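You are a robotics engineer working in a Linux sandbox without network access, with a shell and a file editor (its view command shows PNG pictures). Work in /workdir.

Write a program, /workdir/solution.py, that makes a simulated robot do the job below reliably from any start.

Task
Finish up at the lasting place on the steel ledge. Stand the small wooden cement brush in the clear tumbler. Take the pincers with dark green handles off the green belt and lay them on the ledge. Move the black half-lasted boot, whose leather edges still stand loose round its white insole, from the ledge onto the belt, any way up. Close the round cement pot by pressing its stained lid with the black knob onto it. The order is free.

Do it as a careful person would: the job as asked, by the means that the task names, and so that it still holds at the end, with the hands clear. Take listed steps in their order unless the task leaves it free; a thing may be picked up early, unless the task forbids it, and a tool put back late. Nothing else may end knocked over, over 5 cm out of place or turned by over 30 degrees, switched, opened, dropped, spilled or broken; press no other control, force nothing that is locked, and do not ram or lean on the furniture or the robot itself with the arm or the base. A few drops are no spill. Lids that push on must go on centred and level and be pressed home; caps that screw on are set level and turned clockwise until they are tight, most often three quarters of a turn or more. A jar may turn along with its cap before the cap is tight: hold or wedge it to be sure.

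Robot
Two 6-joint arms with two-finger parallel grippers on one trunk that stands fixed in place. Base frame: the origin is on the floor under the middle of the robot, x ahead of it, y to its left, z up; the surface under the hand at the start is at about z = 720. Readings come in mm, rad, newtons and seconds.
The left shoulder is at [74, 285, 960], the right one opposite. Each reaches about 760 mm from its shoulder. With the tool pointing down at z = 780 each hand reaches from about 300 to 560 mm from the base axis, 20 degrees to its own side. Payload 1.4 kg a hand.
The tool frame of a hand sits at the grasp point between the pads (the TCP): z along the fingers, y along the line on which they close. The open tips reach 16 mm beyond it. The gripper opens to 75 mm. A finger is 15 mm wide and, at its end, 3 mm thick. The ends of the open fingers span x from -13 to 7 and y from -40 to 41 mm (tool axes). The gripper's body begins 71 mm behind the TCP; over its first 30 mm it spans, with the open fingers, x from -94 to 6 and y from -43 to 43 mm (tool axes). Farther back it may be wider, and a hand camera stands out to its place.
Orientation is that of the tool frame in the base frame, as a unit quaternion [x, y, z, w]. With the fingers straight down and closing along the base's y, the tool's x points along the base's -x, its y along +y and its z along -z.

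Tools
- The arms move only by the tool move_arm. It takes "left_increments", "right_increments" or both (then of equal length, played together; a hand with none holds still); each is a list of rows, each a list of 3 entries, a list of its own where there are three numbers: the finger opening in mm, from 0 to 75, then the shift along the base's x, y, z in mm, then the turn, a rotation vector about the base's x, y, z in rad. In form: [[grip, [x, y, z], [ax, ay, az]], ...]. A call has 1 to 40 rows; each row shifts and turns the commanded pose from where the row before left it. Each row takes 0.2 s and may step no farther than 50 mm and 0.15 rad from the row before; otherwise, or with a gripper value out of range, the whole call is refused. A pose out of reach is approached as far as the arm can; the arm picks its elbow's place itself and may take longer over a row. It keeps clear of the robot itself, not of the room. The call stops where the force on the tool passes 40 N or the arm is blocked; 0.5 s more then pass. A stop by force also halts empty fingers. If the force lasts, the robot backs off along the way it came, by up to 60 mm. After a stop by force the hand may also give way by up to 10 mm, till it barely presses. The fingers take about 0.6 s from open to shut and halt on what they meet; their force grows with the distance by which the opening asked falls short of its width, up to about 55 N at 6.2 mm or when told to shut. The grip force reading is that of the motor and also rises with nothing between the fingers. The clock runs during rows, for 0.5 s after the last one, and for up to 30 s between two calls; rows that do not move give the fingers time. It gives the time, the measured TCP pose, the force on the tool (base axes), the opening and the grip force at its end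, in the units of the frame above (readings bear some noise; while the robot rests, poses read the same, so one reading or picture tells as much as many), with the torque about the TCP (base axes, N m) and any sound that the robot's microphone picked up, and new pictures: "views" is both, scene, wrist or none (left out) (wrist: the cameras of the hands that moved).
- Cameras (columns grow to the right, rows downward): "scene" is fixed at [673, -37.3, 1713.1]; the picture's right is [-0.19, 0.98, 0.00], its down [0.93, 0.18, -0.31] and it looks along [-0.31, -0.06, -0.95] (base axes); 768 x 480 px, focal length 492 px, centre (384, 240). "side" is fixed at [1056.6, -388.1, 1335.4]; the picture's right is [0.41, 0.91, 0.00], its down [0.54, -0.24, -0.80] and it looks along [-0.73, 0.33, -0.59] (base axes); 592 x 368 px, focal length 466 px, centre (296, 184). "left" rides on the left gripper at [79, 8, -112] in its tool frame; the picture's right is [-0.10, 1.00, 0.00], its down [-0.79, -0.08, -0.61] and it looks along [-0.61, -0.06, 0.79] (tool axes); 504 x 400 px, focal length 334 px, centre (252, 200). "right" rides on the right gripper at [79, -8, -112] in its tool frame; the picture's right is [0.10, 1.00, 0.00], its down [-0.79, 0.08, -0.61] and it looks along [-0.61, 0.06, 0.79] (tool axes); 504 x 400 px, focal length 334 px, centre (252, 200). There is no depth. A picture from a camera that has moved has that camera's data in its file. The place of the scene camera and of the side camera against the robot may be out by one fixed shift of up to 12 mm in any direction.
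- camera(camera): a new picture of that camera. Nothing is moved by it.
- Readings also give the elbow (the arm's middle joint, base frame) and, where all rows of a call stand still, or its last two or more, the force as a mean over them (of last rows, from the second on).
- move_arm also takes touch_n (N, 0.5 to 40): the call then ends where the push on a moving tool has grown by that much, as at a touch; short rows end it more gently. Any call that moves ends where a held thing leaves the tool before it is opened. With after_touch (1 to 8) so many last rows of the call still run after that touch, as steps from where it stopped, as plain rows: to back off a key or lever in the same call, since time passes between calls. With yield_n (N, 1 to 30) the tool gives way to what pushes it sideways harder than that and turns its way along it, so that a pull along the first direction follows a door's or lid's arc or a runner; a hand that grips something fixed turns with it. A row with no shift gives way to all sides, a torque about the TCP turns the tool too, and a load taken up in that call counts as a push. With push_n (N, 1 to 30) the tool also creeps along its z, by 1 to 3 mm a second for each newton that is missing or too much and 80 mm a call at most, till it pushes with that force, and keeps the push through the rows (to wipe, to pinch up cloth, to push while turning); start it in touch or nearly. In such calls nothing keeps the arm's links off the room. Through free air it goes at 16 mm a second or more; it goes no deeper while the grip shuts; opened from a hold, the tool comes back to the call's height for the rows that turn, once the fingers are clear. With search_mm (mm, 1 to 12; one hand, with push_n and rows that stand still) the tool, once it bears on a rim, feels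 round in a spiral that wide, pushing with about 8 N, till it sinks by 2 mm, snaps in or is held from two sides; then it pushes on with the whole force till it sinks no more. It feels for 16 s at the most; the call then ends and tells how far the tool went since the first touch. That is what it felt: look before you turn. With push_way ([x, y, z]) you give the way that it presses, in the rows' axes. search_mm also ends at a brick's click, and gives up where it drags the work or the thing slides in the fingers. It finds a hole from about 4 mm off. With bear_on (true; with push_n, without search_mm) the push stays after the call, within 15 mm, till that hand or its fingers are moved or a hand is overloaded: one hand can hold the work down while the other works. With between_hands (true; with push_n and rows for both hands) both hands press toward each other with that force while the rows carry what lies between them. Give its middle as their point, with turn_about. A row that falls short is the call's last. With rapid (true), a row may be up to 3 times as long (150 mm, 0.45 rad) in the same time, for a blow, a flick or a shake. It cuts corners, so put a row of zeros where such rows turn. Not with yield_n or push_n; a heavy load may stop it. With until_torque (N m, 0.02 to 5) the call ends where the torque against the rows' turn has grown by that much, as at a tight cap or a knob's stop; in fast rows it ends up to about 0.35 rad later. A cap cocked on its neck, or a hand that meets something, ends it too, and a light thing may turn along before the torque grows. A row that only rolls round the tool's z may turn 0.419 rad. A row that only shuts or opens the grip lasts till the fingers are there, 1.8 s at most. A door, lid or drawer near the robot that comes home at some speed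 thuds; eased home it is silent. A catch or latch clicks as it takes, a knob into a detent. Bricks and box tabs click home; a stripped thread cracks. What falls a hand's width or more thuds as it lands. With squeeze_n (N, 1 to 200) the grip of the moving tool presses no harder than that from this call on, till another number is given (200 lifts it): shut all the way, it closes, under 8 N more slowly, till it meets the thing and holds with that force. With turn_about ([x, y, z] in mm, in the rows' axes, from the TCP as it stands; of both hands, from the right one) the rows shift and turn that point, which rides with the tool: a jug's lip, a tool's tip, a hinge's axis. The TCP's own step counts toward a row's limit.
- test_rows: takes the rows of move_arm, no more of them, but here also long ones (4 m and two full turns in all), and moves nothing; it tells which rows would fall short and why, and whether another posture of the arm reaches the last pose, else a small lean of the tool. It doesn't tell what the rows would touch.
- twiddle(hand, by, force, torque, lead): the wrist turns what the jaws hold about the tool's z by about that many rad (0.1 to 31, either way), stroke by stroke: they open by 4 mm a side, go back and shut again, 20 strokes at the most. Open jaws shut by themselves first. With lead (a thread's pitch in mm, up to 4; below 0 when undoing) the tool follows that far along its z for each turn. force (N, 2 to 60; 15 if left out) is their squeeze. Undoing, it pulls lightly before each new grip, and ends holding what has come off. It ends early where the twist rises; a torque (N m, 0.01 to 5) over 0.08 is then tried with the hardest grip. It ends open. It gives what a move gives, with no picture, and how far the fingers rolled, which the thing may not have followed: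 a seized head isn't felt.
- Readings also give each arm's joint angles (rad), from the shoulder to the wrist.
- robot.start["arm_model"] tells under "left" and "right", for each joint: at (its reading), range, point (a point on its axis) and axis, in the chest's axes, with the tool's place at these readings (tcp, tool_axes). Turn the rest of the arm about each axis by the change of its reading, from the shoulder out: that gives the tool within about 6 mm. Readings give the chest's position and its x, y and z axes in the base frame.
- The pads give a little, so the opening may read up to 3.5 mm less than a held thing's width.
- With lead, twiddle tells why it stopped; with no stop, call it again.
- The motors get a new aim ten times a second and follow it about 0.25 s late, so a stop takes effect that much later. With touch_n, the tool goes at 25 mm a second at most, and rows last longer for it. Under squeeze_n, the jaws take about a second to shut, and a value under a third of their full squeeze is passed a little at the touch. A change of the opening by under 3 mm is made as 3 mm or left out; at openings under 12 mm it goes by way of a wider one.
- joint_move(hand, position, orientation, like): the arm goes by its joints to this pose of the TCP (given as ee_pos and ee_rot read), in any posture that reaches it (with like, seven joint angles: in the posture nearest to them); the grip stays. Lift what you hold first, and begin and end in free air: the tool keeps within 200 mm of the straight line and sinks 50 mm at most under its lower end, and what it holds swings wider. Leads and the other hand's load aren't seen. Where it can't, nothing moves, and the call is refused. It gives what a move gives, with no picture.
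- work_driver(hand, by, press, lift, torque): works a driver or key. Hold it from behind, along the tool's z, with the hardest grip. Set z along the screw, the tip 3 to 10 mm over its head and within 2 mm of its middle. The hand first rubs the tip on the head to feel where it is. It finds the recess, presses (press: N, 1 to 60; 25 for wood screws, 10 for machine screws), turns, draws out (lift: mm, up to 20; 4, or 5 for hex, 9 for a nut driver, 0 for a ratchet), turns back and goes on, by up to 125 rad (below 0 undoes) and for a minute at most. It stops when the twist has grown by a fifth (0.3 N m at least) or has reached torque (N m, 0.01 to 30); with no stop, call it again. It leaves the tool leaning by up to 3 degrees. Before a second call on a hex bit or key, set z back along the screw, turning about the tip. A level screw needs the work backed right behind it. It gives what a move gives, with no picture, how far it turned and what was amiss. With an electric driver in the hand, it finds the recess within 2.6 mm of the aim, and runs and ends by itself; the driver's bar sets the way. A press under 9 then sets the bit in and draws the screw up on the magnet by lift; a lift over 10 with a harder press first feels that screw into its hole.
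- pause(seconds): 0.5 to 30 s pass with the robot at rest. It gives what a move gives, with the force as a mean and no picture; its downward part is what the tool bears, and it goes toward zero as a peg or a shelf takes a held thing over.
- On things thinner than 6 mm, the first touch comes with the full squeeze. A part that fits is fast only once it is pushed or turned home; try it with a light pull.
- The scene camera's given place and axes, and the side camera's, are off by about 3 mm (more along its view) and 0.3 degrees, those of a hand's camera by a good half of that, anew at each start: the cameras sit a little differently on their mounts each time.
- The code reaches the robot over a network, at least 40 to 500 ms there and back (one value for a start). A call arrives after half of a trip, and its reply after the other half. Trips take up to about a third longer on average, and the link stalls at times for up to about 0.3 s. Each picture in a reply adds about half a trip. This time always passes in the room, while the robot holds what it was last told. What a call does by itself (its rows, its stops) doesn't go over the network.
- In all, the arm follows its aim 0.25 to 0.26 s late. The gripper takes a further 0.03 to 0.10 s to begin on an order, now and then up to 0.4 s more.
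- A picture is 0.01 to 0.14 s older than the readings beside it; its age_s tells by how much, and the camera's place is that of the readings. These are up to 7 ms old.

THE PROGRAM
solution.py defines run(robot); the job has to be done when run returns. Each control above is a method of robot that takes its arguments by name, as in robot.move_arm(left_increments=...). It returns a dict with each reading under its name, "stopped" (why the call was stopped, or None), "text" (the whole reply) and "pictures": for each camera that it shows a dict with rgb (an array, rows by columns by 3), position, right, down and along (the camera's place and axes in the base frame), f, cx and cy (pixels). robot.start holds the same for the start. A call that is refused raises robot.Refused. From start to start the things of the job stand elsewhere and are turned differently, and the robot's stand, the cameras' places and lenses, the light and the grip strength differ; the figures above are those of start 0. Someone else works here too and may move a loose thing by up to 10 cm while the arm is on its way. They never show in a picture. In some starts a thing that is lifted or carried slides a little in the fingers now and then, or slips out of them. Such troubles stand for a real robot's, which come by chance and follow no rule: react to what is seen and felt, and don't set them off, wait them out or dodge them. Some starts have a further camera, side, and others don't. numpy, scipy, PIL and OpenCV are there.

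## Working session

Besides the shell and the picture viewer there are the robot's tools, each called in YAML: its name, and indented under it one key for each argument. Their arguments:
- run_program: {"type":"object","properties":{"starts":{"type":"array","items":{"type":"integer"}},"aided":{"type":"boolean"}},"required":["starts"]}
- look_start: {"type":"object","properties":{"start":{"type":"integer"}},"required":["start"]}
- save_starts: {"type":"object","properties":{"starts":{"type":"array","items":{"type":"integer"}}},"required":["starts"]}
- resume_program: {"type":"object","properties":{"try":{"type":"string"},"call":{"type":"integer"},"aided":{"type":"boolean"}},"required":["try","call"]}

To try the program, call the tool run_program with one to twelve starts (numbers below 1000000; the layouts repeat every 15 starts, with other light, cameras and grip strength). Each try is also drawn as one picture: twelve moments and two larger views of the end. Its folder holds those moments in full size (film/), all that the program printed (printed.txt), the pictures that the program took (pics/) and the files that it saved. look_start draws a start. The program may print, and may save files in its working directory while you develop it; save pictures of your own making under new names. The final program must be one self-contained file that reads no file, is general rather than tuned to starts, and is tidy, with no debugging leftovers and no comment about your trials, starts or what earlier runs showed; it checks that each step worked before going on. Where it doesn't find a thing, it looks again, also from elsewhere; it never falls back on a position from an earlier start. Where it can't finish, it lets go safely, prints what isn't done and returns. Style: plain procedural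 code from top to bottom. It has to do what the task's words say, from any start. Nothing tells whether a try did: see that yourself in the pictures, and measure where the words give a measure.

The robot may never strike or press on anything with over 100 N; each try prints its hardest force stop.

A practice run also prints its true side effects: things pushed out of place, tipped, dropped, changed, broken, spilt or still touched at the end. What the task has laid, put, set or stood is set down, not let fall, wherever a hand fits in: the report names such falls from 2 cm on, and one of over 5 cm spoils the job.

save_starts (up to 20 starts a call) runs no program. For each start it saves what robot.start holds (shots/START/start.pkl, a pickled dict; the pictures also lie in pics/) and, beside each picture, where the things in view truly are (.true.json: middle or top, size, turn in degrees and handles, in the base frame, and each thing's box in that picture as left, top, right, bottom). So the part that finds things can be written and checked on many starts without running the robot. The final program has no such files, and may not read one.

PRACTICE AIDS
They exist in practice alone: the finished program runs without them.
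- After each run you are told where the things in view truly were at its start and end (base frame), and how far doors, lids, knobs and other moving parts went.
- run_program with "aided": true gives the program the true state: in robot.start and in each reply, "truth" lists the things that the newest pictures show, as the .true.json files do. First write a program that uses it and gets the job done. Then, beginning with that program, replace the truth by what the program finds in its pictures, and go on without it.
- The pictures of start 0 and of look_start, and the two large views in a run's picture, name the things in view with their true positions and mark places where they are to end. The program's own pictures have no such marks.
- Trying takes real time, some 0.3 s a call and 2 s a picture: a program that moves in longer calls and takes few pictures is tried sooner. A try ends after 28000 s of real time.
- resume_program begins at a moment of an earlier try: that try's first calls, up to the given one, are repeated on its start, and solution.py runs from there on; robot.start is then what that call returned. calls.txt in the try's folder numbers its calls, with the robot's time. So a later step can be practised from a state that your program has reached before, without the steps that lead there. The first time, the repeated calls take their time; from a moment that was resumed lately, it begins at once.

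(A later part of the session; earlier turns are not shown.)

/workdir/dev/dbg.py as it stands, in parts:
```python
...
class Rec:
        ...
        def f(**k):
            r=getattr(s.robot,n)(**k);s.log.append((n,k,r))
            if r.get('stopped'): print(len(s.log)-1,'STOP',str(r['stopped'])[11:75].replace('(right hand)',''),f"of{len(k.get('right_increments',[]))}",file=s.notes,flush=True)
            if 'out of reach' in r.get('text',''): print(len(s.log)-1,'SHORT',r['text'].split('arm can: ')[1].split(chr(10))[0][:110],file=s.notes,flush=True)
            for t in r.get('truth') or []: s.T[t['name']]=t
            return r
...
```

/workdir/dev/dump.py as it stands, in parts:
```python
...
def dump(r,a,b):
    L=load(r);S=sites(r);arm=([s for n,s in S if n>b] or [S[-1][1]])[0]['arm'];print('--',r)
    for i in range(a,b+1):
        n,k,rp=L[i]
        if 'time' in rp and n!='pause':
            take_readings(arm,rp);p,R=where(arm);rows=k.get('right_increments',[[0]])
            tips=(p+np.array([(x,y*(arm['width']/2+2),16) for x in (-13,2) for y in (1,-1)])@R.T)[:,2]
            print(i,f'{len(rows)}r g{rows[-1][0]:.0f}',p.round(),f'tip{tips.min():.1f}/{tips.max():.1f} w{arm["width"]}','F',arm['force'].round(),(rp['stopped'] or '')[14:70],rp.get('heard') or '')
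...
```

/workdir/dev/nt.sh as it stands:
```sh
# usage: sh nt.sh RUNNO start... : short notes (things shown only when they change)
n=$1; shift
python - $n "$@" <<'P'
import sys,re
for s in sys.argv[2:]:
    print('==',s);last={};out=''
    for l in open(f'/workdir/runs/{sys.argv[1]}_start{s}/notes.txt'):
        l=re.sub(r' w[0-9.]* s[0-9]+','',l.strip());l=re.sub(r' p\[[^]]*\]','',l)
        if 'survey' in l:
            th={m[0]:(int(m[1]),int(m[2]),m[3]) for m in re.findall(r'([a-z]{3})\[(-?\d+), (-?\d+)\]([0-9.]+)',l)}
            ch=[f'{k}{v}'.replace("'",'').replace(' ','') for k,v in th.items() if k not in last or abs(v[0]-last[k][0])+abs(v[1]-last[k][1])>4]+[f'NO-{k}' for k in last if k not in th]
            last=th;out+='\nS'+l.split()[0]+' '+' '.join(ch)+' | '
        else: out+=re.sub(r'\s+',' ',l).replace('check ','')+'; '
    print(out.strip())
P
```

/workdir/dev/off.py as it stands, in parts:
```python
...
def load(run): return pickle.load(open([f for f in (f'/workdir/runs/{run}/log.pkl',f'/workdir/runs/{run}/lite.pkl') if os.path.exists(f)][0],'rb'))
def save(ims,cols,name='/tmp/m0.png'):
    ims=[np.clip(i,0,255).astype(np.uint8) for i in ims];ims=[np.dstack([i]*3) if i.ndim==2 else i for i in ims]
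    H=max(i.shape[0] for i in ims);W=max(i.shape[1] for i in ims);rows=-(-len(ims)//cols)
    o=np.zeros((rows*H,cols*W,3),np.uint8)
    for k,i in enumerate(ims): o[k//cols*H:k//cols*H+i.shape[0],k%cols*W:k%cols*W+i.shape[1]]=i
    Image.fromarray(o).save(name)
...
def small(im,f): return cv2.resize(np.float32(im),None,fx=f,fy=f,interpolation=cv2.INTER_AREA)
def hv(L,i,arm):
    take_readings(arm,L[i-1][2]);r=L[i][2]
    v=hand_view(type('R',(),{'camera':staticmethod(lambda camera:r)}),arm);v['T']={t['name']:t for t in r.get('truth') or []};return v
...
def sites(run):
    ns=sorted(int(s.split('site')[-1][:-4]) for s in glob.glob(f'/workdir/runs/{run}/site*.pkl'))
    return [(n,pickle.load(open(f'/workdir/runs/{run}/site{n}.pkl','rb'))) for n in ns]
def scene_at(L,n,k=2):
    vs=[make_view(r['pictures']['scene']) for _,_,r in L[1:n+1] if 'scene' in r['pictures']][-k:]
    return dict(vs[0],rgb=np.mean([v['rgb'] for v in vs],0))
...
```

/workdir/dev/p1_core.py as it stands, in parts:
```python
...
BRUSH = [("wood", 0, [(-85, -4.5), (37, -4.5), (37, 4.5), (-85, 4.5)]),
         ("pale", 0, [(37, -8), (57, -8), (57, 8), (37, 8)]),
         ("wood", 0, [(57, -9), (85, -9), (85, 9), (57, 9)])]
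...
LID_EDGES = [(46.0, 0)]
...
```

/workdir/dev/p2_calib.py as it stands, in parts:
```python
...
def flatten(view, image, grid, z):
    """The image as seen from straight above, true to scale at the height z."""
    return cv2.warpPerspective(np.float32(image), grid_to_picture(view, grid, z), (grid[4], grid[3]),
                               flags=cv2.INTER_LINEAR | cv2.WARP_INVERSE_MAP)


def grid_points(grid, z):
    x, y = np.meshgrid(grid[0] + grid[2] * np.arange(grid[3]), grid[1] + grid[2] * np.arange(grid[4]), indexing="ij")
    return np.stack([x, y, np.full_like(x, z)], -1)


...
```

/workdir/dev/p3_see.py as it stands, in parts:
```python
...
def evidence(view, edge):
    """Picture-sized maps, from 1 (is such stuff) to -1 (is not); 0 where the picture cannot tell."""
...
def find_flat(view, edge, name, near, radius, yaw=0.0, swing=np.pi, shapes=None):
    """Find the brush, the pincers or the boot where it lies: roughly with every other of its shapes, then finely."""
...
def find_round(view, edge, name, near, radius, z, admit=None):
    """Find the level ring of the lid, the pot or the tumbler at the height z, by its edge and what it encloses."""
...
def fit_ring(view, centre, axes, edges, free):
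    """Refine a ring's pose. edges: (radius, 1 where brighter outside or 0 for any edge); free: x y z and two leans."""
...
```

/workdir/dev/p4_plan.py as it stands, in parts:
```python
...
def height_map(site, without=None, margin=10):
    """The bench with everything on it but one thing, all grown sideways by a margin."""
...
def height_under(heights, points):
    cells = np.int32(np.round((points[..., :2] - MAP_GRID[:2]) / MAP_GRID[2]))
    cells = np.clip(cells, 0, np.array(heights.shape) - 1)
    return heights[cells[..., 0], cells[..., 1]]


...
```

run_program:
  starts: [233,234,235,236]

```text
start 233: the program ran to its end; ended at 1213 s after 653 calls; force stops 0; side effects: none; picture: runs/041_start233/film.png
truly, at the start (base frame, mm): cement brush middle [457.0, -310.0, 720.0], turned 0.0 degrees; tea glass top [259.0, 94.0, 732.0], turned -95.0 degrees; lasting pincers middle [648.0, -157.0, 724.0], turned 166.0 degrees; steel ledge top [307.0, 350.0, 720.0], turned 0.0 degrees; half-lasted boot middle [330.0, -181.0, 755.0], turned -89.0 degrees; cement pot middle [259.0, -432.0, 751.0], turned -21.0 degrees; outer ball margin of the first open boot middle [247.0, -203.0, 799.0], turned to 72.0 degrees (shut 0.0, open 125.0); tumbler middle [259.0, 94.0, 766.0], turned -95.0 degrees; outer heel margin of the first open boot middle [246.0, -130.0, 790.0], turned to 72.0 degrees (shut 0.0, open 125.0); inner ball margin of the first open boot middle [241.0, -209.0, 731.0], turned to 72.0 degrees (shut 0.0, open 125.0); inner heel margin of the first open boot middle [241.0, -135.0, 730.0], turned to 72.0 degrees (shut 0.0, open 125.0); cement pot lid middle [510.0, -400.0, 733.0], turned 0.0 degrees; lasted boot middle [516.0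, 116.0, 749.0], turned 84.0 degrees; green pincer handle middle [660.0, -134.0, 724.0], turned to 12.9 degrees (shut 0.0, open 32.0)
truly, at the end (base frame, mm): cement brush middle [269.0, 130.0, 816.0], turned 161.0 degrees; tea glass top [261.0, 99.0, 732.0], turned -95.0 degrees; lasting pincers middle [308.0, -293.0, 728.0], turned -45.0 degrees; steel ledge top [307.0, 350.0, 720.0], turned 0.0 degrees; half-lasted boot middle [575.0, -177.0, 751.0], turned -86.0 degrees; cement pot middle [260.0, -434.0, 751.0], turned -18.0 degrees; cement pot lid middle [260.0, -434.0, 792.0], turned -15.0 degrees; green pincer handle middle [293.0, -292.0, 728.0], turned to -0.0 degrees (shut 0.0, open 32.0); flask cap middle [152.0, 722.0, 636.0], turned 0.0 degrees; lasted boot middle [526.0, 446.0, 779.0], turned -19.0 degrees; lasted boot middle [543.0, 638.0, 779.0], turned 2.0 degrees; start button middle [551.0, -717.0, 788.0], slid to -0.0 (shut 0.0, open 4.0)
truly, parts that move: outer ball margin of the first open boot turns from 0 (shut) to 125 (open) degrees: 72 at the start, 71.8 to 72 on the way, 71.8 at the end; outer heel margin of the first open boot turns from 0 (shut) to 125 (open) degrees: 72 at the start, 71.8 to 72 on the way, 71.8 at the end; inner ball margin of the first open boot turns from 0 (shut) to 125 (open) degrees: 72 at the start, 72 to 72.2 on the way, 72.2 at the end; inner heel margin of the first open boot turns from 0 (shut) to 125 (open) degrees: 72 at the start, 69.7 to 72.1 on the way, 70.4 at the end; green pincer handle turns from 0 (shut) to 32 (open) degrees: 12.9 at the start, -0 to 12.9 on the way, -0 at the end; start button slides from 0 (shut) to 4 (open) mm: -0 at the start, -0 to -0 on the way, -0 at the end; belt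 direction switch turns from -40 (shut) to 40 (open) degrees: -40 at the start, -40 to -40 on the way, -40 at the end; stop button slides from 0 (shut) to 4 (open) mm: -0 at the start, -0 to -0 on the way, -0 at the end
MESS brush True [ 423. -300.] -0.1 across 3 call 61
MESS lid True [ 393. -420.] 0.0 across -26 call 83
left []
MESS pincers True [ 409. -330.] 2.0 across -11 call 380
left []
MESS pincers True [ 396. -240.] -1.1 across -24 call 430
left []
MESS pincers True [ 444. -390.] -0.6 across 24 call 477
left []
MESS pincers True [ 375. -240.] -1.4 across -45 call 583
left []
MESS pincers True [ 480. -420.] -0.3 across 60 call 627
All done.

start 234: the program ran to its end; ended at 1623 s after 840 calls; force stops 0; side effects: none; picture: runs/041_start234/film.png
truly, at the start (base frame, mm): cement brush middle [457.0, -310.0, 720.0], turned 0.0 degrees; tea glass top [304.0, 24.0, 732.0], turned 110.0 degrees; lasting pincers middle [596.0, -134.0, 724.0], turned -44.0 degrees; steel ledge top [307.0, 350.0, 720.0], turned 0.0 degrees; half-lasted boot middle [330.0, -181.0, 755.0], turned -89.0 degrees; green belt top [690.0, 150.0, 716.0], turned 0.0 degrees; cement pot middle [240.0, -410.0, 751.0], turned -39.0 degrees; tumbler middle [304.0, 24.0, 766.0], turned 110.0 degrees; outer heel margin of the first open boot middle [246.0, -130.0, 790.0], turned to 72.0 degrees (shut 0.0, open 125.0); outer ball margin of the first open boot middle [247.0, -203.0, 799.0], turned to 72.0 degrees (shut 0.0, open 125.0); inner heel margin of the first open boot middle [241.0, -135.0, 730.0], turned to 72.0 degrees (shut 0.0, open 125.0); inner ball margin of the first open boot middle [241.0, -209.0, 731.0], turned to 72.0 degrees (shut 0.0,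 open 125.0); lasted boot middle [516.0, 116.0, 749.0], turned 84.0 degrees; cement pot lid middle [510.0, -400.0, 733.0], turned 0.0 degrees; green pincer handle middle [574.0, -147.0, 724.0], turned to 12.9 degrees (shut 0.0, open 32.0)
truly, at the end (base frame, mm): cement brush middle [323.0, 55.0, 815.0], turned -34.0 degrees; tea glass top [306.0, 27.0, 732.0], turned 109.0 degrees; lasting pincers middle [322.0, -318.0, 728.0], turned -45.0 degrees; steel ledge top [307.0, 350.0, 720.0], turned 0.0 degrees; half-lasted boot middle [570.0, -178.0, 751.0], turned -86.0 degrees; green belt top [690.0, 150.0, 716.0], turned 0.0 degrees; cement pot middle [241.0, -409.0, 751.0], turned -39.0 degrees; cement pot lid middle [241.0, -409.0, 792.0], turned -64.0 degrees; green pincer handle middle [307.0, -316.0, 728.0], turned to 0.0 degrees (shut 0.0, open 32.0); start button middle [551.0, -717.0, 788.0], slid to -0.0 (shut 0.0, open 4.0); lasted boot middle [526.0, 446.0, 779.0], turned -19.0 degrees
truly, parts that move: outer heel margin of the first open boot turns from 0 (shut) to 125 (open) degrees: 72 at the start, 71.8 to 72 on the way, 71.8 at the end; outer ball margin of the first open boot turns from 0 (shut) to 125 (open) degrees: 72 at the start, 71.8 to 72 on the way, 71.8 at the end; inner heel margin of the first open boot turns from 0 (shut) to 125 (open) degrees: 72 at the start, 72 to 72.2 on the way, 72.2 at the end; inner ball margin of the first open boot turns from 0 (shut) to 125 (open) degrees: 72 at the start, 72 to 72.2 on the way, 72.2 at the end; green pincer handle turns from 0 (shut) to 32 (open) degrees: 12.9 at the start, -0 to 12.9 on the way, 0 at the end; start button slides from 0 (shut) to 4 (open) mm: -0 at the start, -0 to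 -0 on the way, -0 at the end; belt direction switch turns from -40 (shut) to 40 (open) degrees: -40 at the start, -40 to -40 on the way, -40 at the end; stop button slides from 0 (shut) to 4 (open) mm: -0 at the start, -0 to -0 on the way, -0 at the end
True [ 396. -420.] -2.4 across -25 call 63
MESS lid True [ 396. -300.] -0.5 across -24 call 87
Trouble in standing the brush in the tumbler: the brush cannot be seen where expected
Trouble in standing the brush in the tumbler: the brush cannot be seen where expected
Trouble in standing the brush in the tumbler: the brush cannot be seen where expected
Trouble in standing the brush in the tumbler: the brush cannot be seen where expected
Trouble in standing the brush in the tumbler: the brush cannot be seen where expected
Trouble in standing the brush in the tumbler: the brush cannot be seen where expected
Trouble in standing the brush in the tumbler: the brush cannot be seen where expected
Trouble in standing the brush in the tumbler: the brush cannot be seen where expected
Trouble in standing the brush in the tumbler: the brush cannot be seen where expected
Trouble in standing the brush in the tumbler: the brush cannot be seen where expected
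Trouble in standing the brush in the tumbler: the brush cannot be seen where expected
Trouble in standing the brush in the tumbler: the brush cannot be seen where expected
Trouble in standing the brush in the tumbler: the brush cannot be seen where expected
Trouble in standing the brush in the tumbler: the brush cannot be seen where expected
Trouble in standing the brush in the tumbler: the brush cannot be seen where expected
Trouble in standing the brush in the tumbler: the brush cannot be seen where expected
Trouble in standing the brush in the tumbler: the brush cannot be seen where expected
Trouble in standing the brush in the tumbler: the brush cannot be seen where expected
Trouble in standing the brush in the tumbler: the brush cannot be seen where expected
Trouble in standing the brush in the tumbler: the brush cannot be seen where expected
Trouble in laying the pincers on the ledge: the arm does not get there: stopped in row 5 (right hand): the held thing left the tool; the commanded pose is now the measured one
Trouble in laying the pincers on the ledge: the arm does not get there: stopped in row 20 (right hand): the held thing left the tool; the commanded pose is now the measured one
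left []
MESS pincers True [ 391. -360.] -2.0 across -30 call 610
left []
MESS pincers True [ 430. -390.] -0.2 across 10 call 658
left []
MESS pincers True [ 381. -150.] 2.0 across -38 call 728
left []
MESS pincers True [ 415. -360.] -1.6 across -5 call 771
left []
MESS pincers True [ 374. -390.] -1.4 across -46 call 816
All done.

start 235: the program ran to its end; ended at 985 s after 509 calls; force stops 0; side effects: none; picture: runs/041_start235/film.png
truly, at the start (base frame, mm): cement brush middle [407.0, -310.0, 720.0], turned 0.0 degrees; tea glass top [279.0, 20.0, 732.0], turned -143.0 degrees; lasting pincers middle [545.0, -136.0, 724.0], turned -168.0 degrees; steel ledge top [257.0, 350.0, 720.0], turned 0.0 degrees; half-lasted boot middle [280.0, -181.0, 755.0], turned -89.0 degrees; green belt top [640.0, 150.0, 716.0], turned 0.0 degrees; cement pot middle [252.0, -406.0, 751.0], turned 42.0 degrees; tumbler middle [279.0, 20.0, 766.0], turned -143.0 degrees; outer heel margin of the first open boot middle [196.0, -130.0, 790.0], turned to 72.0 degrees (shut 0.0, open 125.0); outer ball margin of the first open boot middle [197.0, -203.0, 799.0], turned to 72.0 degrees (shut 0.0, open 125.0); lasted boot middle [466.0, 116.0, 749.0], turned 84.0 degrees; cement pot lid middle [460.0, -400.0, 733.0], turned 0.0 degrees; green pincer handle middle [546.0, -110.0, 724.0], turned to 12.9 degrees (shut 0.0, open 32.0); lasted boot middle [590.0, 192.0, 749.0], turned 102.0 degrees
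truly, at the end (base frame, mm): cement brush middle [290.0, 56.0, 817.0], turned 161.0 degrees; tea glass top [281.0, 25.0, 732.0], turned -143.0 degrees; lasting pincers middle [545.0, -136.0, 724.0], turned -168.0 degrees; steel ledge top [257.0, 350.0, 720.0], turned 0.0 degrees; half-lasted boot middle [280.0, -182.0, 755.0], turned -89.0 degrees; green belt top [640.0, 150.0, 716.0], turned 0.0 degrees; cement pot middle [252.0, -406.0, 751.0], turned 42.0 degrees; flask cap middle [102.0, 722.0, 636.0], turned 0.0 degrees; start button middle [501.0, -717.0, 788.0], slid to -0.0 (shut 0.0, open 4.0); lasted boot middle [476.0, 446.0, 779.0], turned -19.0 degrees; lasted boot middle [493.0, 638.0, 779.0], turned 2.0 degrees; outer ball margin of the first open boot middle [197.0, -204.0, 799.0], turned to 71.6 degrees (shut 0.0, open 125.0); stop button middle [501.0, -783.0, 788.0], slid to -0.0 (shut 0.0, open 4.0); belt direction switch middle [564.0, -726.0, 792.0], turned to -40.0 degrees (shut -40.0, open 40.0)
truly, parts that move: outer heel margin of the first open boot turns from 0 (shut) to 125 (open) degrees: 72 at the start, 71.6 to 72 on the way, 71.6 at the end; outer ball margin of the first open boot turns from 0 (shut) to 125 (open) degrees: 72 at the start, 71.6 to 72 on the way, 71.6 at the end; green pincer handle turns from 0 (shut) to 32 (open) degrees: 12.9 at the start, 12.9 to 12.9 on the way, 12.9 at the end; start button slides from 0 (shut) to 4 (open) mm: -0 at the start, -0 to -0 on the way, -0 at the end; stop button slides from 0 (shut) to 4 (open) mm: -0 at the start, -0 to -0 on the way, -0 at the end; belt direction switch turns from -40 (shut) to 40 (open) degrees: -40 at the start, -40 to -40 on the way, -40 at the end
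ot be brought to the pot
Trouble in closing the cement pot: the lid cannot be brought to the pot
Trouble in closing the cement pot: the lid cannot be brought to the pot
Trouble in closing the cement pot: the lid cannot be brought to the pot
Trouble in closing the cement pot: the lid cannot be brought to the pot
Trouble in closing the cement pot: the lid cannot be brought to the pot
Trouble in closing the cement pot: the lid cannot be brought to the pot
Trouble in closing the cement pot: the lid cannot be brought to the pot
Trouble in moving the boot onto the belt: there is no room for the boot on the belt
Trouble in moving the boot onto the belt: there is no room for the boot on the belt
Trouble in moving the boot onto the belt: there is no room for the boot on the belt
Trouble in moving the boot onto the belt: there is no room for the boot on the belt
Trouble in moving the boot onto the belt: there is no room for the boot on the belt
Trouble in moving the boot onto the belt: there is no room for the boot on the belt
Trouble in moving the boot onto the belt: there is no room for the boot on the belt
Trouble in moving the boot onto the belt: there is no room for the boot on the belt
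Trouble in moving the boot onto the belt: there is no room for the boot on the belt
Trouble in moving the boot onto the belt: there is no room for the boot on the belt
Trouble in laying the pincers on the ledge: there is no way to take the pincers and lay them down
Trouble in laying the pincers on the ledge: there is no way to take the pincers and lay them down
Trouble in laying the pincers on the ledge: there is no way to take the pincers and lay them down
Trouble in laying the pincers on the ledge: there is no way to take the pincers and lay them down
Trouble in laying the pincers on the ledge: there is no way to take the pincers and lay them down
Trouble in laying the pincers on the ledge: there is no way to take the pincers and lay them down
Trouble in laying the pincers on the ledge: there is no way to take the pincers and lay them down
Trouble in laying the pincers on the ledge: there is no way to take the pincers and lay them down
Trouble in laying the pincers on the ledge: there is no way to take the pincers and lay them down
Trouble in laying the pincers on the ledge: there is no way to take the pincers and lay them down
left ['closing the ', 'moving the b', 'laying the p']
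Not done: closing the cement pot; moving the boot onto the belt; laying the pincers on the ledge

start 236: the program ran to its end; ended at 831 s after 470 calls; force stops 0; side effects: none; picture: runs/041_start236/film.png
truly, at the start (base frame, mm): cement brush middle [457.0, -360.0, 720.0], turned 0.0 degrees; tea glass top [328.0, 38.0, 732.0], turned -111.0 degrees; lasting pincers middle [597.0, -127.0, 724.0], turned 168.0 degrees; steel ledge top [307.0, 300.0, 720.0], turned 0.0 degrees; half-lasted boot middle [330.0, -231.0, 755.0], turned -89.0 degrees; green belt top [690.0, 100.0, 716.0], turned 0.0 degrees; cement pot middle [296.0, -465.0, 751.0], turned 103.0 degrees; tumbler middle [328.0, 38.0, 766.0], turned -111.0 degrees; outer ball margin of the first open boot middle [247.0, -253.0, 799.0], turned to 72.0 degrees (shut 0.0, open 125.0); outer heel margin of the first open boot middle [246.0, -180.0, 790.0], turned to 72.0 degrees (shut 0.0, open 125.0); inner heel margin of the first open boot middle [241.0, -185.0, 730.0], turned to 72.0 degrees (shut 0.0, open 125.0); lasted boot middle [516.0, 66.0, 749.0], turned 84.0 degrees; inner ball margin of the first open boot middle [241.0, -259.0, 731.0], turned to 72.0 degrees (shut 0.0, open 125.0); cement pot lid middle [510.0, -450.0, 733.0], turned 0.0 degrees; green pincer handle middle [609.0, -104.0, 724.0], turned to 12.9 degrees (shut 0.0, open 32.0)
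truly, at the end (base frame, mm): cement brush middle [345.0, 68.0, 816.0], turned 150.0 degrees; tea glass top [329.0, 40.0, 732.0], turned -111.0 degrees; lasting pincers middle [318.0, -197.0, 728.0], turned 59.0 degrees; steel ledge top [307.0, 300.0, 720.0], turned 0.0 degrees; half-lasted boot middle [547.0, -373.0, 751.0], turned -88.0 degrees; green belt top [690.0, 100.0, 716.0], turned 0.0 degrees; cement pot middle [297.0, -466.0, 751.0], turned 102.0 degrees; cement pot lid middle [297.0, -466.0, 792.0], turned -45.0 degrees; flask cap middle [152.0, 672.0, 636.0], turned 0.0 degrees; outer ball margin of the first open boot middle [465.0, -397.0, 795.0], turned to 71.8 degrees (shut 0.0, open 125.0); inner ball margin of the first open boot middle [459.0, -404.0, 727.0], turned to 72.2 degrees (shut 0.0, open 125.0); outer heel margin of the first open boot middle [461.0, -324.0, 786.0], turned to 71.8 degrees (shut 0.0, open 125.0); lasted boot middle [543.0, 588.0, 779.0], turned 2.0 degrees; inner heel margin of the first open boot middle [456.0, -330.0, 726.0], turned to 70.8 degrees (shut 0.0, open 125.0); lasted boot middle [526.0, 396.0, 779.0], turned -19.0 degrees; green pincer handle middle [321.0, -212.0, 728.0], turned to -0.0 degrees (shut 0.0, open 32.0)
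truly, parts that move: outer ball margin of the first open boot turns from 0 (shut) to 125 (open) degrees: 72 at the start, 71.8 to 72 on the way, 71.8 at the end; outer heel margin of the first open boot turns from 0 (shut) to 125 (open) degrees: 72 at the start, 71.8 to 72 on the way, 71.8 at the end; inner heel margin of the first open boot turns from 0 (shut) to 125 (open) degrees: 72 at the start, 70.4 to 72.1 on the way, 70.8 at the end; inner ball margin of the first open boot turns from 0 (shut) to 125 (open) degrees: 72 at the start, 72 to 72.2 on the way, 72.2 at the end; green pincer handle turns from 0 (shut) to 32 (open) degrees: 12.9 at the start, -0 to 12.9 on the way, -0 at the end; start button slides from 0 (shut) to 4 (open) mm: -0 at the start, -0 to -0 on the way, -0 at the end; belt direction switch turns from -40 (shut) to 40 (open) degrees: -40 at the start, -40 to -40 on the way, -40 at the end; stop button slides from 0 (shut) to 4 (open) mm: -0 at the start, -0 to -0 on the way, -0 at the end
MESS brush True [ 444. -270.] 1.0 across 28 call 60
MESS lid True [ 439. -420.] -0.5 across 23 call 84
left []
MESS pincers True [ 425. -180.] -2.4 across 10 call 255
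left []
MESS pincers True [ 449. -150.] 2.6 across 34 call 301
left []
MESS pincers True [ 429. -120.] -0.5 across 14 call 348
left []
MESS pincers True [ 410. -180.] 1.0 across -5 call 396
left []
MESS pincers True [ 377. -210.] 0.9 across -38 call 442
All done.
```

```bash
cd /workdir/dev; sh nt.sh 041 234 | cut -c1-260 | head -12; sh nt.sh 041 235 | cut -c1-260 | head -8; head -5 ../runs/041_start235/printed.txt
cat > t28.py <<'E'
from off import *
ims=[]
for r in ('041_start234','041_start235'):
    L=load(r);S=sites(r);n,s=S[3];v=scene_at(L,n);g=(130.,-620.,1.4,400,500);im=flatten(v,v['rgb'],g,720.)
    im[...,0]+=60*(height_under(height_map(s,'brush' if '234' in r else 'lid',5),grid_points(g,0))>721);ims.append(im)
    idx=[i for i in range(n,len(L)) if 'right' in L[i][2]['pictures']][:2]
    ims+=[L[i][2]['pictures']['right']['rgb'] for i in idx];print(r,n,idx)
save(ims,3)
E
python3 t28.py
```

```text
== 234
41 brush [0. 3.] 0.71/0.83; 46 brush [0. 1.] 0.74/0.87; 53 down [-0.4 -1.5 -1.6] F11; 54 shut 7.6; 68 lid [-3. -1.5] 0.97/1.00; 71 lid [0. 0.] 0.78/0.87; 77 down [ 0.7 0.2 -0.2] F2; 78 shut 22.0; 
S89 lid(399,-300,0.60) pot(240,-428,0.80) tum(301,15,0.81) bru(400,-416,0.41) pin(593,-145,0.65) boo(266,-269,0.82) | 92 pot [1.5 1.5] 0.85/1.00; 95 lid [0. 0.] 0.83/1.00; 99 lid [ 0. -1.5] 0.65/0.86; 101 down [-0.8 -0. -0.2] F2; 102 shut 22.0; 116 rim [ 0.3 -
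S147 lid(244,-417,0.66) pot(244,-417,0.66) | 150 tumbler [1.5 0. ] 0.92/1.00; 153 brush [-3. -2.] 0.10/0.47; 
S157  | 160 tumbler [0. 0.] 0.92/1.00; 163 brush [-3. -2.] 0.11/0.47; 
S167  | 170 tumbler [1.5 0. ] 0.92/1.00; 173 brush [-2. -2.] 0.10/0.47; 
S177  | 180 tumbler [1.5 0. ] 0.92/1.00; 183 brush [-3. -2.] 0.10/0.48; 
S187  | 190 tumbler [0. 0.] 0.92/1.00; 193 brush [-2. -2.] 0.11/0.48; 
S197 lid(243,-422,0.67) pot(243,-422,0.67) | 200 tumbler [1.5 0. ] 0.92/1.00; 203 brush [-3. -1.] 0.12/0.48; 
S207 lid(244,-417,0.66) pot(244,-417,0.66) | 210 tumbler [1.5 0. ] 0.92/1.00; 213 brush [-2. -2.] 0.12/0.47; 
S217  | 220 tumbler [1.5 0. ] 0.92/1.00; 223 brush [-3. -2.] 0.12/0.49; 
S227 lid(243,-422,0.66) pot(243,-422,0.66) | 230 tumbler [1.5 0. ] 0.92/1.00; 233 brush [-3. -1.] 0.12/0.48; 
== 235
41 brush [1. 2.] 0.72/0.84; 46 brush [0. 1.] 0.73/0.86; 56 down [ 2.5 0.9 -4.6] F9; 57 shut 7.7; 71 lid [-4.5 0. ] 0.94/1.00; 74 lid [0. 0.] 0.75/0.86; 80 down [-0.9 0.6 -0.7] F1; 81 shut 22.4; 
S93 lid(374,-52,0.90) pot(240,-406,0.70) tum(267,24,0.80) bru(332,-421,0.75) pin(542,-128,0.62) boo(177,-250,0.79) | 96 pot [4.5 3. ] 0.78/1.00; 99 lid [0. 3.] 0.48/1.00; 104 lid [ 6. -4.5] 0.46/0.85; 110 down [3.2 2.4 9.3] F8; 
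S114  | 117 pot [4.5 3. ] 0.78/1.00; 120 lid [1.5 3. ] 0.45/1.00; 123 lid [ 6. -4.5] 0.47/0.88; 129 down [5.7 3.6 5. ] F11; 130 shut 22.0; 
S143  | 146 pot [4.5 3. ] 0.78/1.00; 149 lid [1.5 6. ] 0.43/1.00; 153 lid [ 7.5 -3. ] 0.40/0.88; 158 down [ 5.1 4. 12.1] F14; 
S162  | 165 pot [4.5 3. ] 0.79/1.00; 168 lid [3. 4.5] 0.42/1.00; 171 lid [ 4.5 -7.5] 0.40/0.93; 176 down [ 7. 5.1 11.4] F12; 
S180  | 183 pot [4.5 3. ] 0.78/1.00; 186 lid [1.5 6. ] 0.40/1.00; 190 lid [ 6. -6.] 0.34/0.93; 195 down [ 4.1 3.1 11.6] F10; 
S199  | 202 pot [4.5 1.5] 0.78/1.00; 205 lid [1.5 0. ] 0.52/1.00; 210 lid [ 3. -7.5] 0.53/0.91; 213 down [ 6.5 11.5 14.3] F16; 
MESS brush True [ 331. -420.] 0.7 across -30 call 66
MESS lid True [372. -60.] -0.5 across 13 call 91
Trouble in closing the cement pot: the fingers do not get down round the lid
Trouble in closing the cement pot: the lid has shifted in the fingers
Trouble in closing the cement pot: the fingers do not get down round the lid
041_start234 167 [170, 173]
041_start235 162 [165, 168]
```

View /tmp/m0.png

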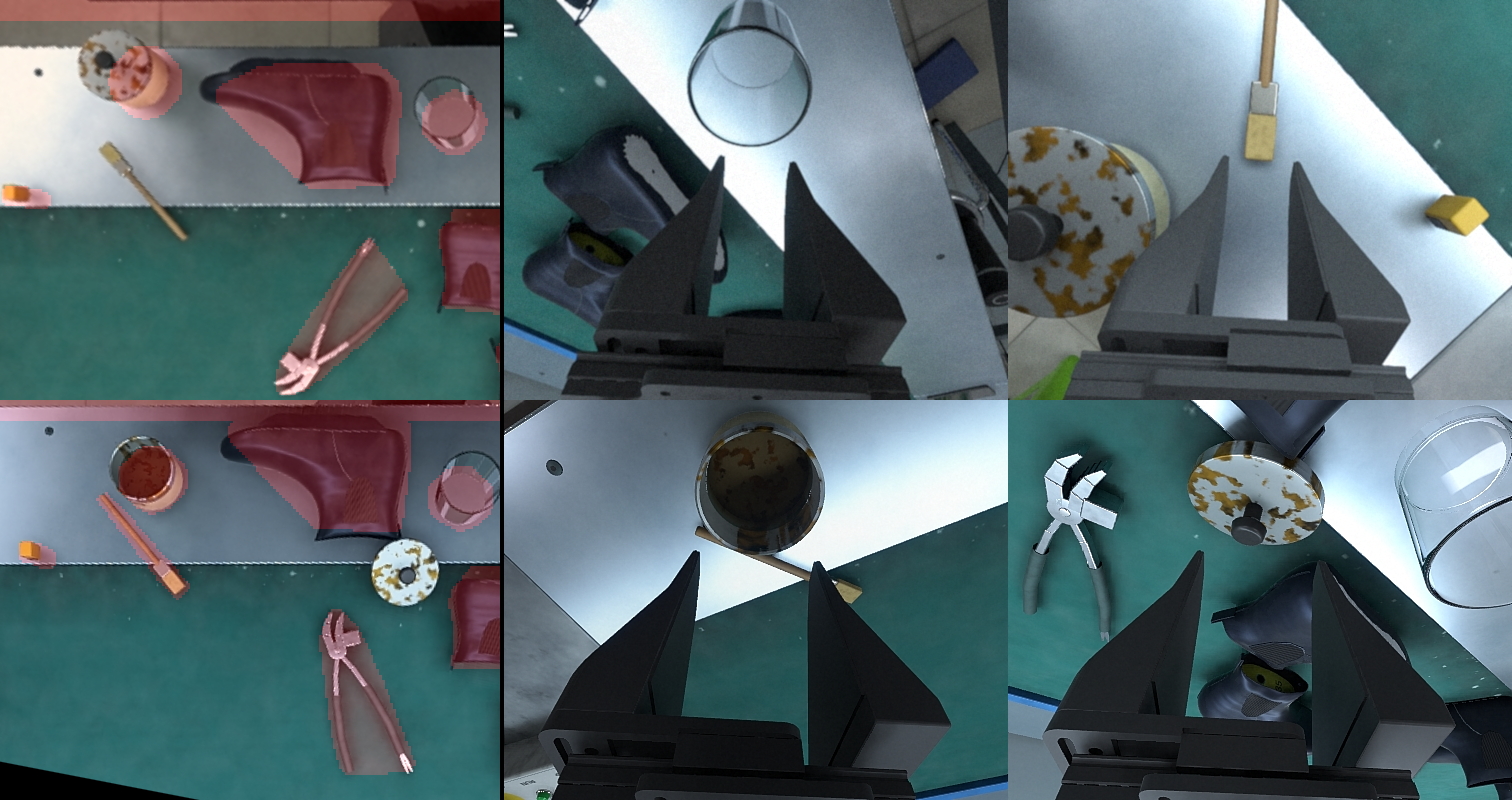

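```bash
cd /workdir/dev; cat ../runs/0[23]*/printed.txt | grep Trouble | sed 's/stopped in row [0-9]* (right hand)//; s/; the commanded.*//' | sort | uniq -c | sort -rn | head -20; grep -l "cement pot.*\(left the tool\|do not hold\)" ../runs/0*/printed.txt
cat > t29.py <<'E'
from off import *
r='041_start234';L=load(r);S=sites(r);s=S[3][1];arm=s['arm'];ims=[]
for v in (hv(L,173,arm),):
    ev=evidence(v,s['edge']);ims+=[v['rgb']]+[128+120*ev[k] for k in ('wood','clutter','black','handle','pale')]
save([small(i,0.7) for i in ims],3)
E
python3 t29.py
```

```text
     92 Trouble in moving the boot onto the belt: there is no room for the boot on the belt
     59 Trouble in standing the brush in the tumbler: the tumbler has moved
     18 Trouble in laying the pincers on the ledge: there is no way to take the pincers and lay them down
     16 Trouble in standing the brush in the tumbler: the arm stopped: : the held thing left the tool
     13 Trouble in laying the pincers on the ledge: the pincers has moved
     13 Trouble in laying the pincers on the ledge: the pincers cannot be seen where expected
     12 Trouble in laying the pincers on the ledge: the arm stopped: : the held thing left the tool
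      9 Trouble in laying the pincers on the ledge: there is no place for the pincers
      8 Trouble in moving the boot onto the belt: the arm stopped: : the held thing left the tool
      8 Trouble in moving the boot onto the belt: the arm does not get there: : the held thing left the tool
      8 Trouble in laying the pincers on the ledge: the pincers are out of reach
      6 Trouble in standing the brush in the tumbler: the brush is out of reach
      6 Trouble in standing the brush in the tumbler: the brush has moved
      5 Trouble in moving the boot onto the belt: the pincers cannot be seen where expected
      5 Trouble in moving the boot onto the belt: the fingers do not get down round the pincers
      5 Trouble in laying the pincers on the ledge: the arm does not get there: : the held thing left the tool
      4 Trouble in standing the brush in the tumbler: the brush is not in the fingers as it should be
      4 Trouble in standing the brush in the tumbler: the brush cannot be seen where expected
      4 Trouble in moving the boot onto the belt: the pincers is not in the fingers as it should be
      4 Trouble in moving the boot onto the belt: the pincers has moved
../runs/036_start219/printed.txt
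```

View /tmp/m0.png

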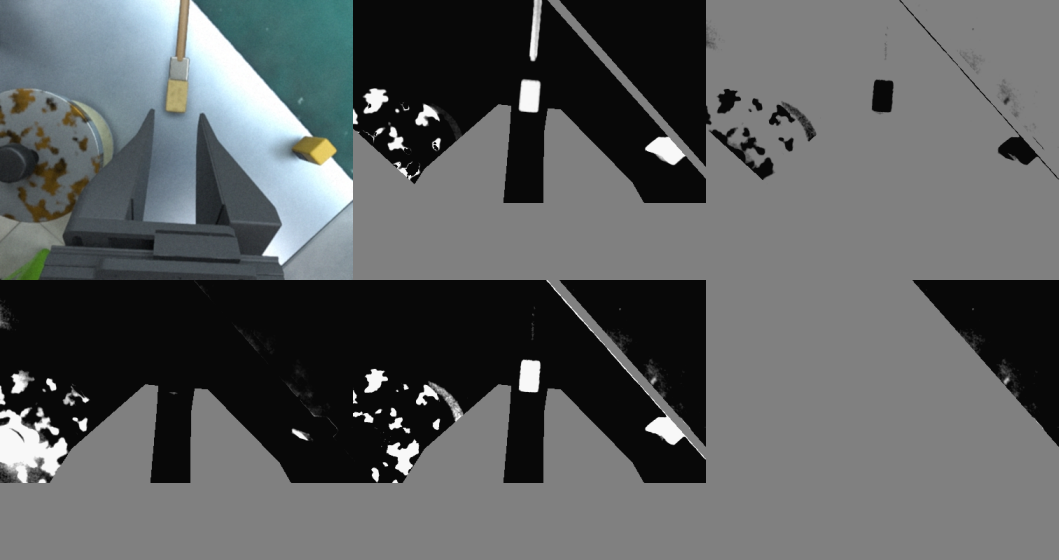

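```bash
cd /workdir/dev; cat > t30.py <<'E'
from off import *
import off
B2=[(('steel' if s=='pale' else s),w,p) for s,w,p in BRUSH]
k=int(sys.argv[1])
if k==0:
  for r in ('041_start233','041_start234','041_start235','041_start236'):
    L=load(r);n,s=sites(r)[1];v=scene_at(L,n);b=s['things']['brush']
    print(r,[round(find_flat(v,s['edge'],'brush',b['at'],20,b['yaw'],0.2,[B])['score'],2) for B in (BRUSH,B2)])
    if '234' in r:
        v=hv(L,173,s['arm']);print([(round(f['score'],2),f['seen']) for B in (BRUSH,B2) for f in [find_flat(v,s['edge'],'brush',b['at'],50,b['yaw'],0.1,[B])]])
    if '235' in r:
        idx=[i for i in range(94,145) if 'right' in L[i][2]['pictures']];print(idx)
        save([small(L[i][2]['pictures']['right']['rgb'],0.8) for i in idx[1:3]+idx[-2:]],4)
    del L
D=pickle.load(open('/tmp/ends.pkl','rb'))
for run,d in list(D.items())[1+k::2]:
    v=dict(d['view']);e=d['edge'];bench = np.array([np.polyval(e, -150) + 90, -150.0, 0.0])
    print(run[-3:],[(round(f['score'],2)) for B in (BRUSH,B2) for f in [find_flat(v,e,'brush',bench,440,shapes=[B])]],end='; ',flush=True)
E
export OMP_NUM_THREADS=1; (python3 t30.py 0 > /tmp/a.txt &  python3 t30.py 1 > /tmp/b.txt; wait); cat /tmp/a.txt /tmp/b.txt
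```

```text
041_start233 [0.81, 0.81]
041_start234 [0.42, 0.42]
[(0.1, np.float32(0.47244275)), (0.1, np.float32(0.47244275))]
041_start235 [0.75, 0.75]
[96, 99, 104, 117, 120, 123, 132]
041_start236 [0.7, 0.7]
194 [0.0, 0.0]; 197 [0.0, 0.04]; 207 [0.0, 0.13]; 195 [0.0, 0.0]; 200 [0.0, 0.0]; 203 [0.08, 0.2]; 209 [0.0, 0.1]; 211 [0.11, 0.17]; 213 [0.0, 0.0]; 215 [0.0, 0.04]; 217 [0.0, 0.18]; 219 [0.06, 0.22]; 221 [0.0, 0.0]; 223 [0.0, 0.0]; 225 [0.01, 0.05]; 227 [0.0, 0.02]; 229 [0.0, 0.08]; 231 [0.17, 0.2]; 196 [0.0, 0.0]; 198 [0.02, 0.02]; 208 [0.0, 0.0]; 199 [0.0, 0.0]; 201 [0.13, 0.26]; 205 [0.14, 0.19]; 210 [0.0, 0.1]; 212 [0.0, 0.0]; 214 [0.0, 0.0]; 216 [0.07, 0.07]; 218 [0.2, 0.2]; 220 [0.0, 0.0]; 222 [0.01, 0.15]; 224 [0.0, 0.0]; 226 [0.28, 0.35]; 228 [0.15, 0.1]; 230 [0.0, 0.0]; 232 [0.0, 0.0]; 
```

View /tmp/m0.png

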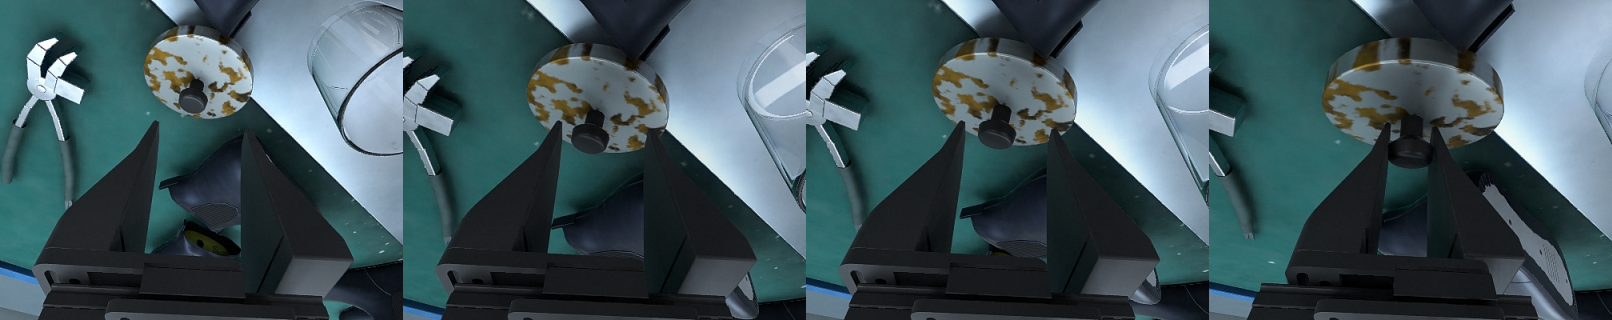

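```bash
cd /workdir/dev; cat > t31.py <<'E'
from off import *
B2=[(('steel' if s=='pale' else s),w,p) for s,w,p in BRUSH];print([x[0] for x in BRUSH],[x[0] for x in B2])
r='041_start234';L=load(r);n,s=sites(r)[3];b=s['things']['brush'];v=hv(L,173,s['arm']);sc=scene_at(L,n)
for w in (v,sc):
  for B in (BRUSH,B2):
    f=find_flat(w,s['edge'],'brush',b['at'],50,b['yaw'],0.1,[B]);print(round(f['score'],3),f['seen'],f['at'],[x[0] for x in f['shape']])
del L
r='041_start235';L=load(r);n,s=sites(r)[2];t=s['things']['lid'];print(t['at'])
for i in (99,104,120,123):
    v=hv(L,i,s['arm']);f=find_round(v,s['edge'],'lid',t['at'],40,t['at'][2])
    for free in ([1,1,1,0,0],[1]*5):
        c,R,k=fit_ring(v,f['at'],np.eye(3),LID_EDGES,free);print(i,c,np.degrees(R[:2,2]),round(k,2),end=' | ')
    print()
E
python3 t31.py
```

```text
['wood', 'pale', 'wood'] ['wood', 'steel', 'wood']
0.102 0.47244275 [ 397.6 -418.   724.5] ['wood', 'pale', 'wood']
0.102 0.47244275 [ 397.6 -418.   724.5] ['wood', 'steel', 'wood']
0.416 0.96768916 [ 399.6 -416.   724.5] ['wood', 'pale', 'wood']
0.416 0.96768916 [ 399.6 -416.   724.5] ['wood', 'steel', 'wood']
[372. -54. 729.]
99 [372.9 -49.  726.5] [0. 0.] 0.39 | 99 [375.6 -48.2 732.8] [12.4  3.2] 0.55 | 
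104 [376.9 -48.6 723.3] [0. 0.] 0.28 | 104 [374.  -49.8 731.3] [10.9 -0.5] 0.38 | 
120 [375.1 -49.3 725.2] [0. 0.] 0.36 | 120 [375.3 -52.6 734.5] [13.  -0.9] 0.58 | 
123 [376.7 -50.  726.9] [0. 0.] 0.28 | 123 [376.8 -49.9 726.6] [ 0.2 -0.3] 0.28 | 
```

```bash
cd /workdir/dev; cat > t31.py <<'E'
from off import *
B2=[(('steel' if s=='pale' else s),w,p) for s,w,p in BRUSH]
V={}
for r in ('041_start233','041_start234','041_start235','041_start236'):
    L=load(r);n,s=sites(r)[3 if '234' in r else 1];V[r]=(scene_at(L,n),s['edge'],s['things']['brush']);del L
pickle.dump(V,open('/tmp/brushes.pkl','wb'))
sc,e,b=V['041_start234'];print(b['yaw'])
for B in (BRUSH,B2):
  for y in (0,np.pi):
    f=find_flat(sc,e,'brush',b['at'],50,b['yaw']+y,0.1,[B]);print(round(f['score'],3),f['seen'],f['at'],round(f['yaw'],2))
g=(290.,-520.,0.6,370,340);ev=evidence(sc,e)
save([flatten(sc,sc['rgb'],g,724.)]+[128+120*flatten(sc,ev[k],g,724.) for k in ('wood','steel','stick')],4)
E
python3 t31.py
```

```text
0.7091982714328928
0.416 0.96768916 [ 399.6 -416.   724.5] 0.71
0.435 0.80297524 [ 399.6 -416.   724.5] -2.42
0.416 0.96768916 [ 399.6 -416.   724.5] 0.71
0.601 0.96819943 [ 399.6 -415.   724.5] -2.43
```

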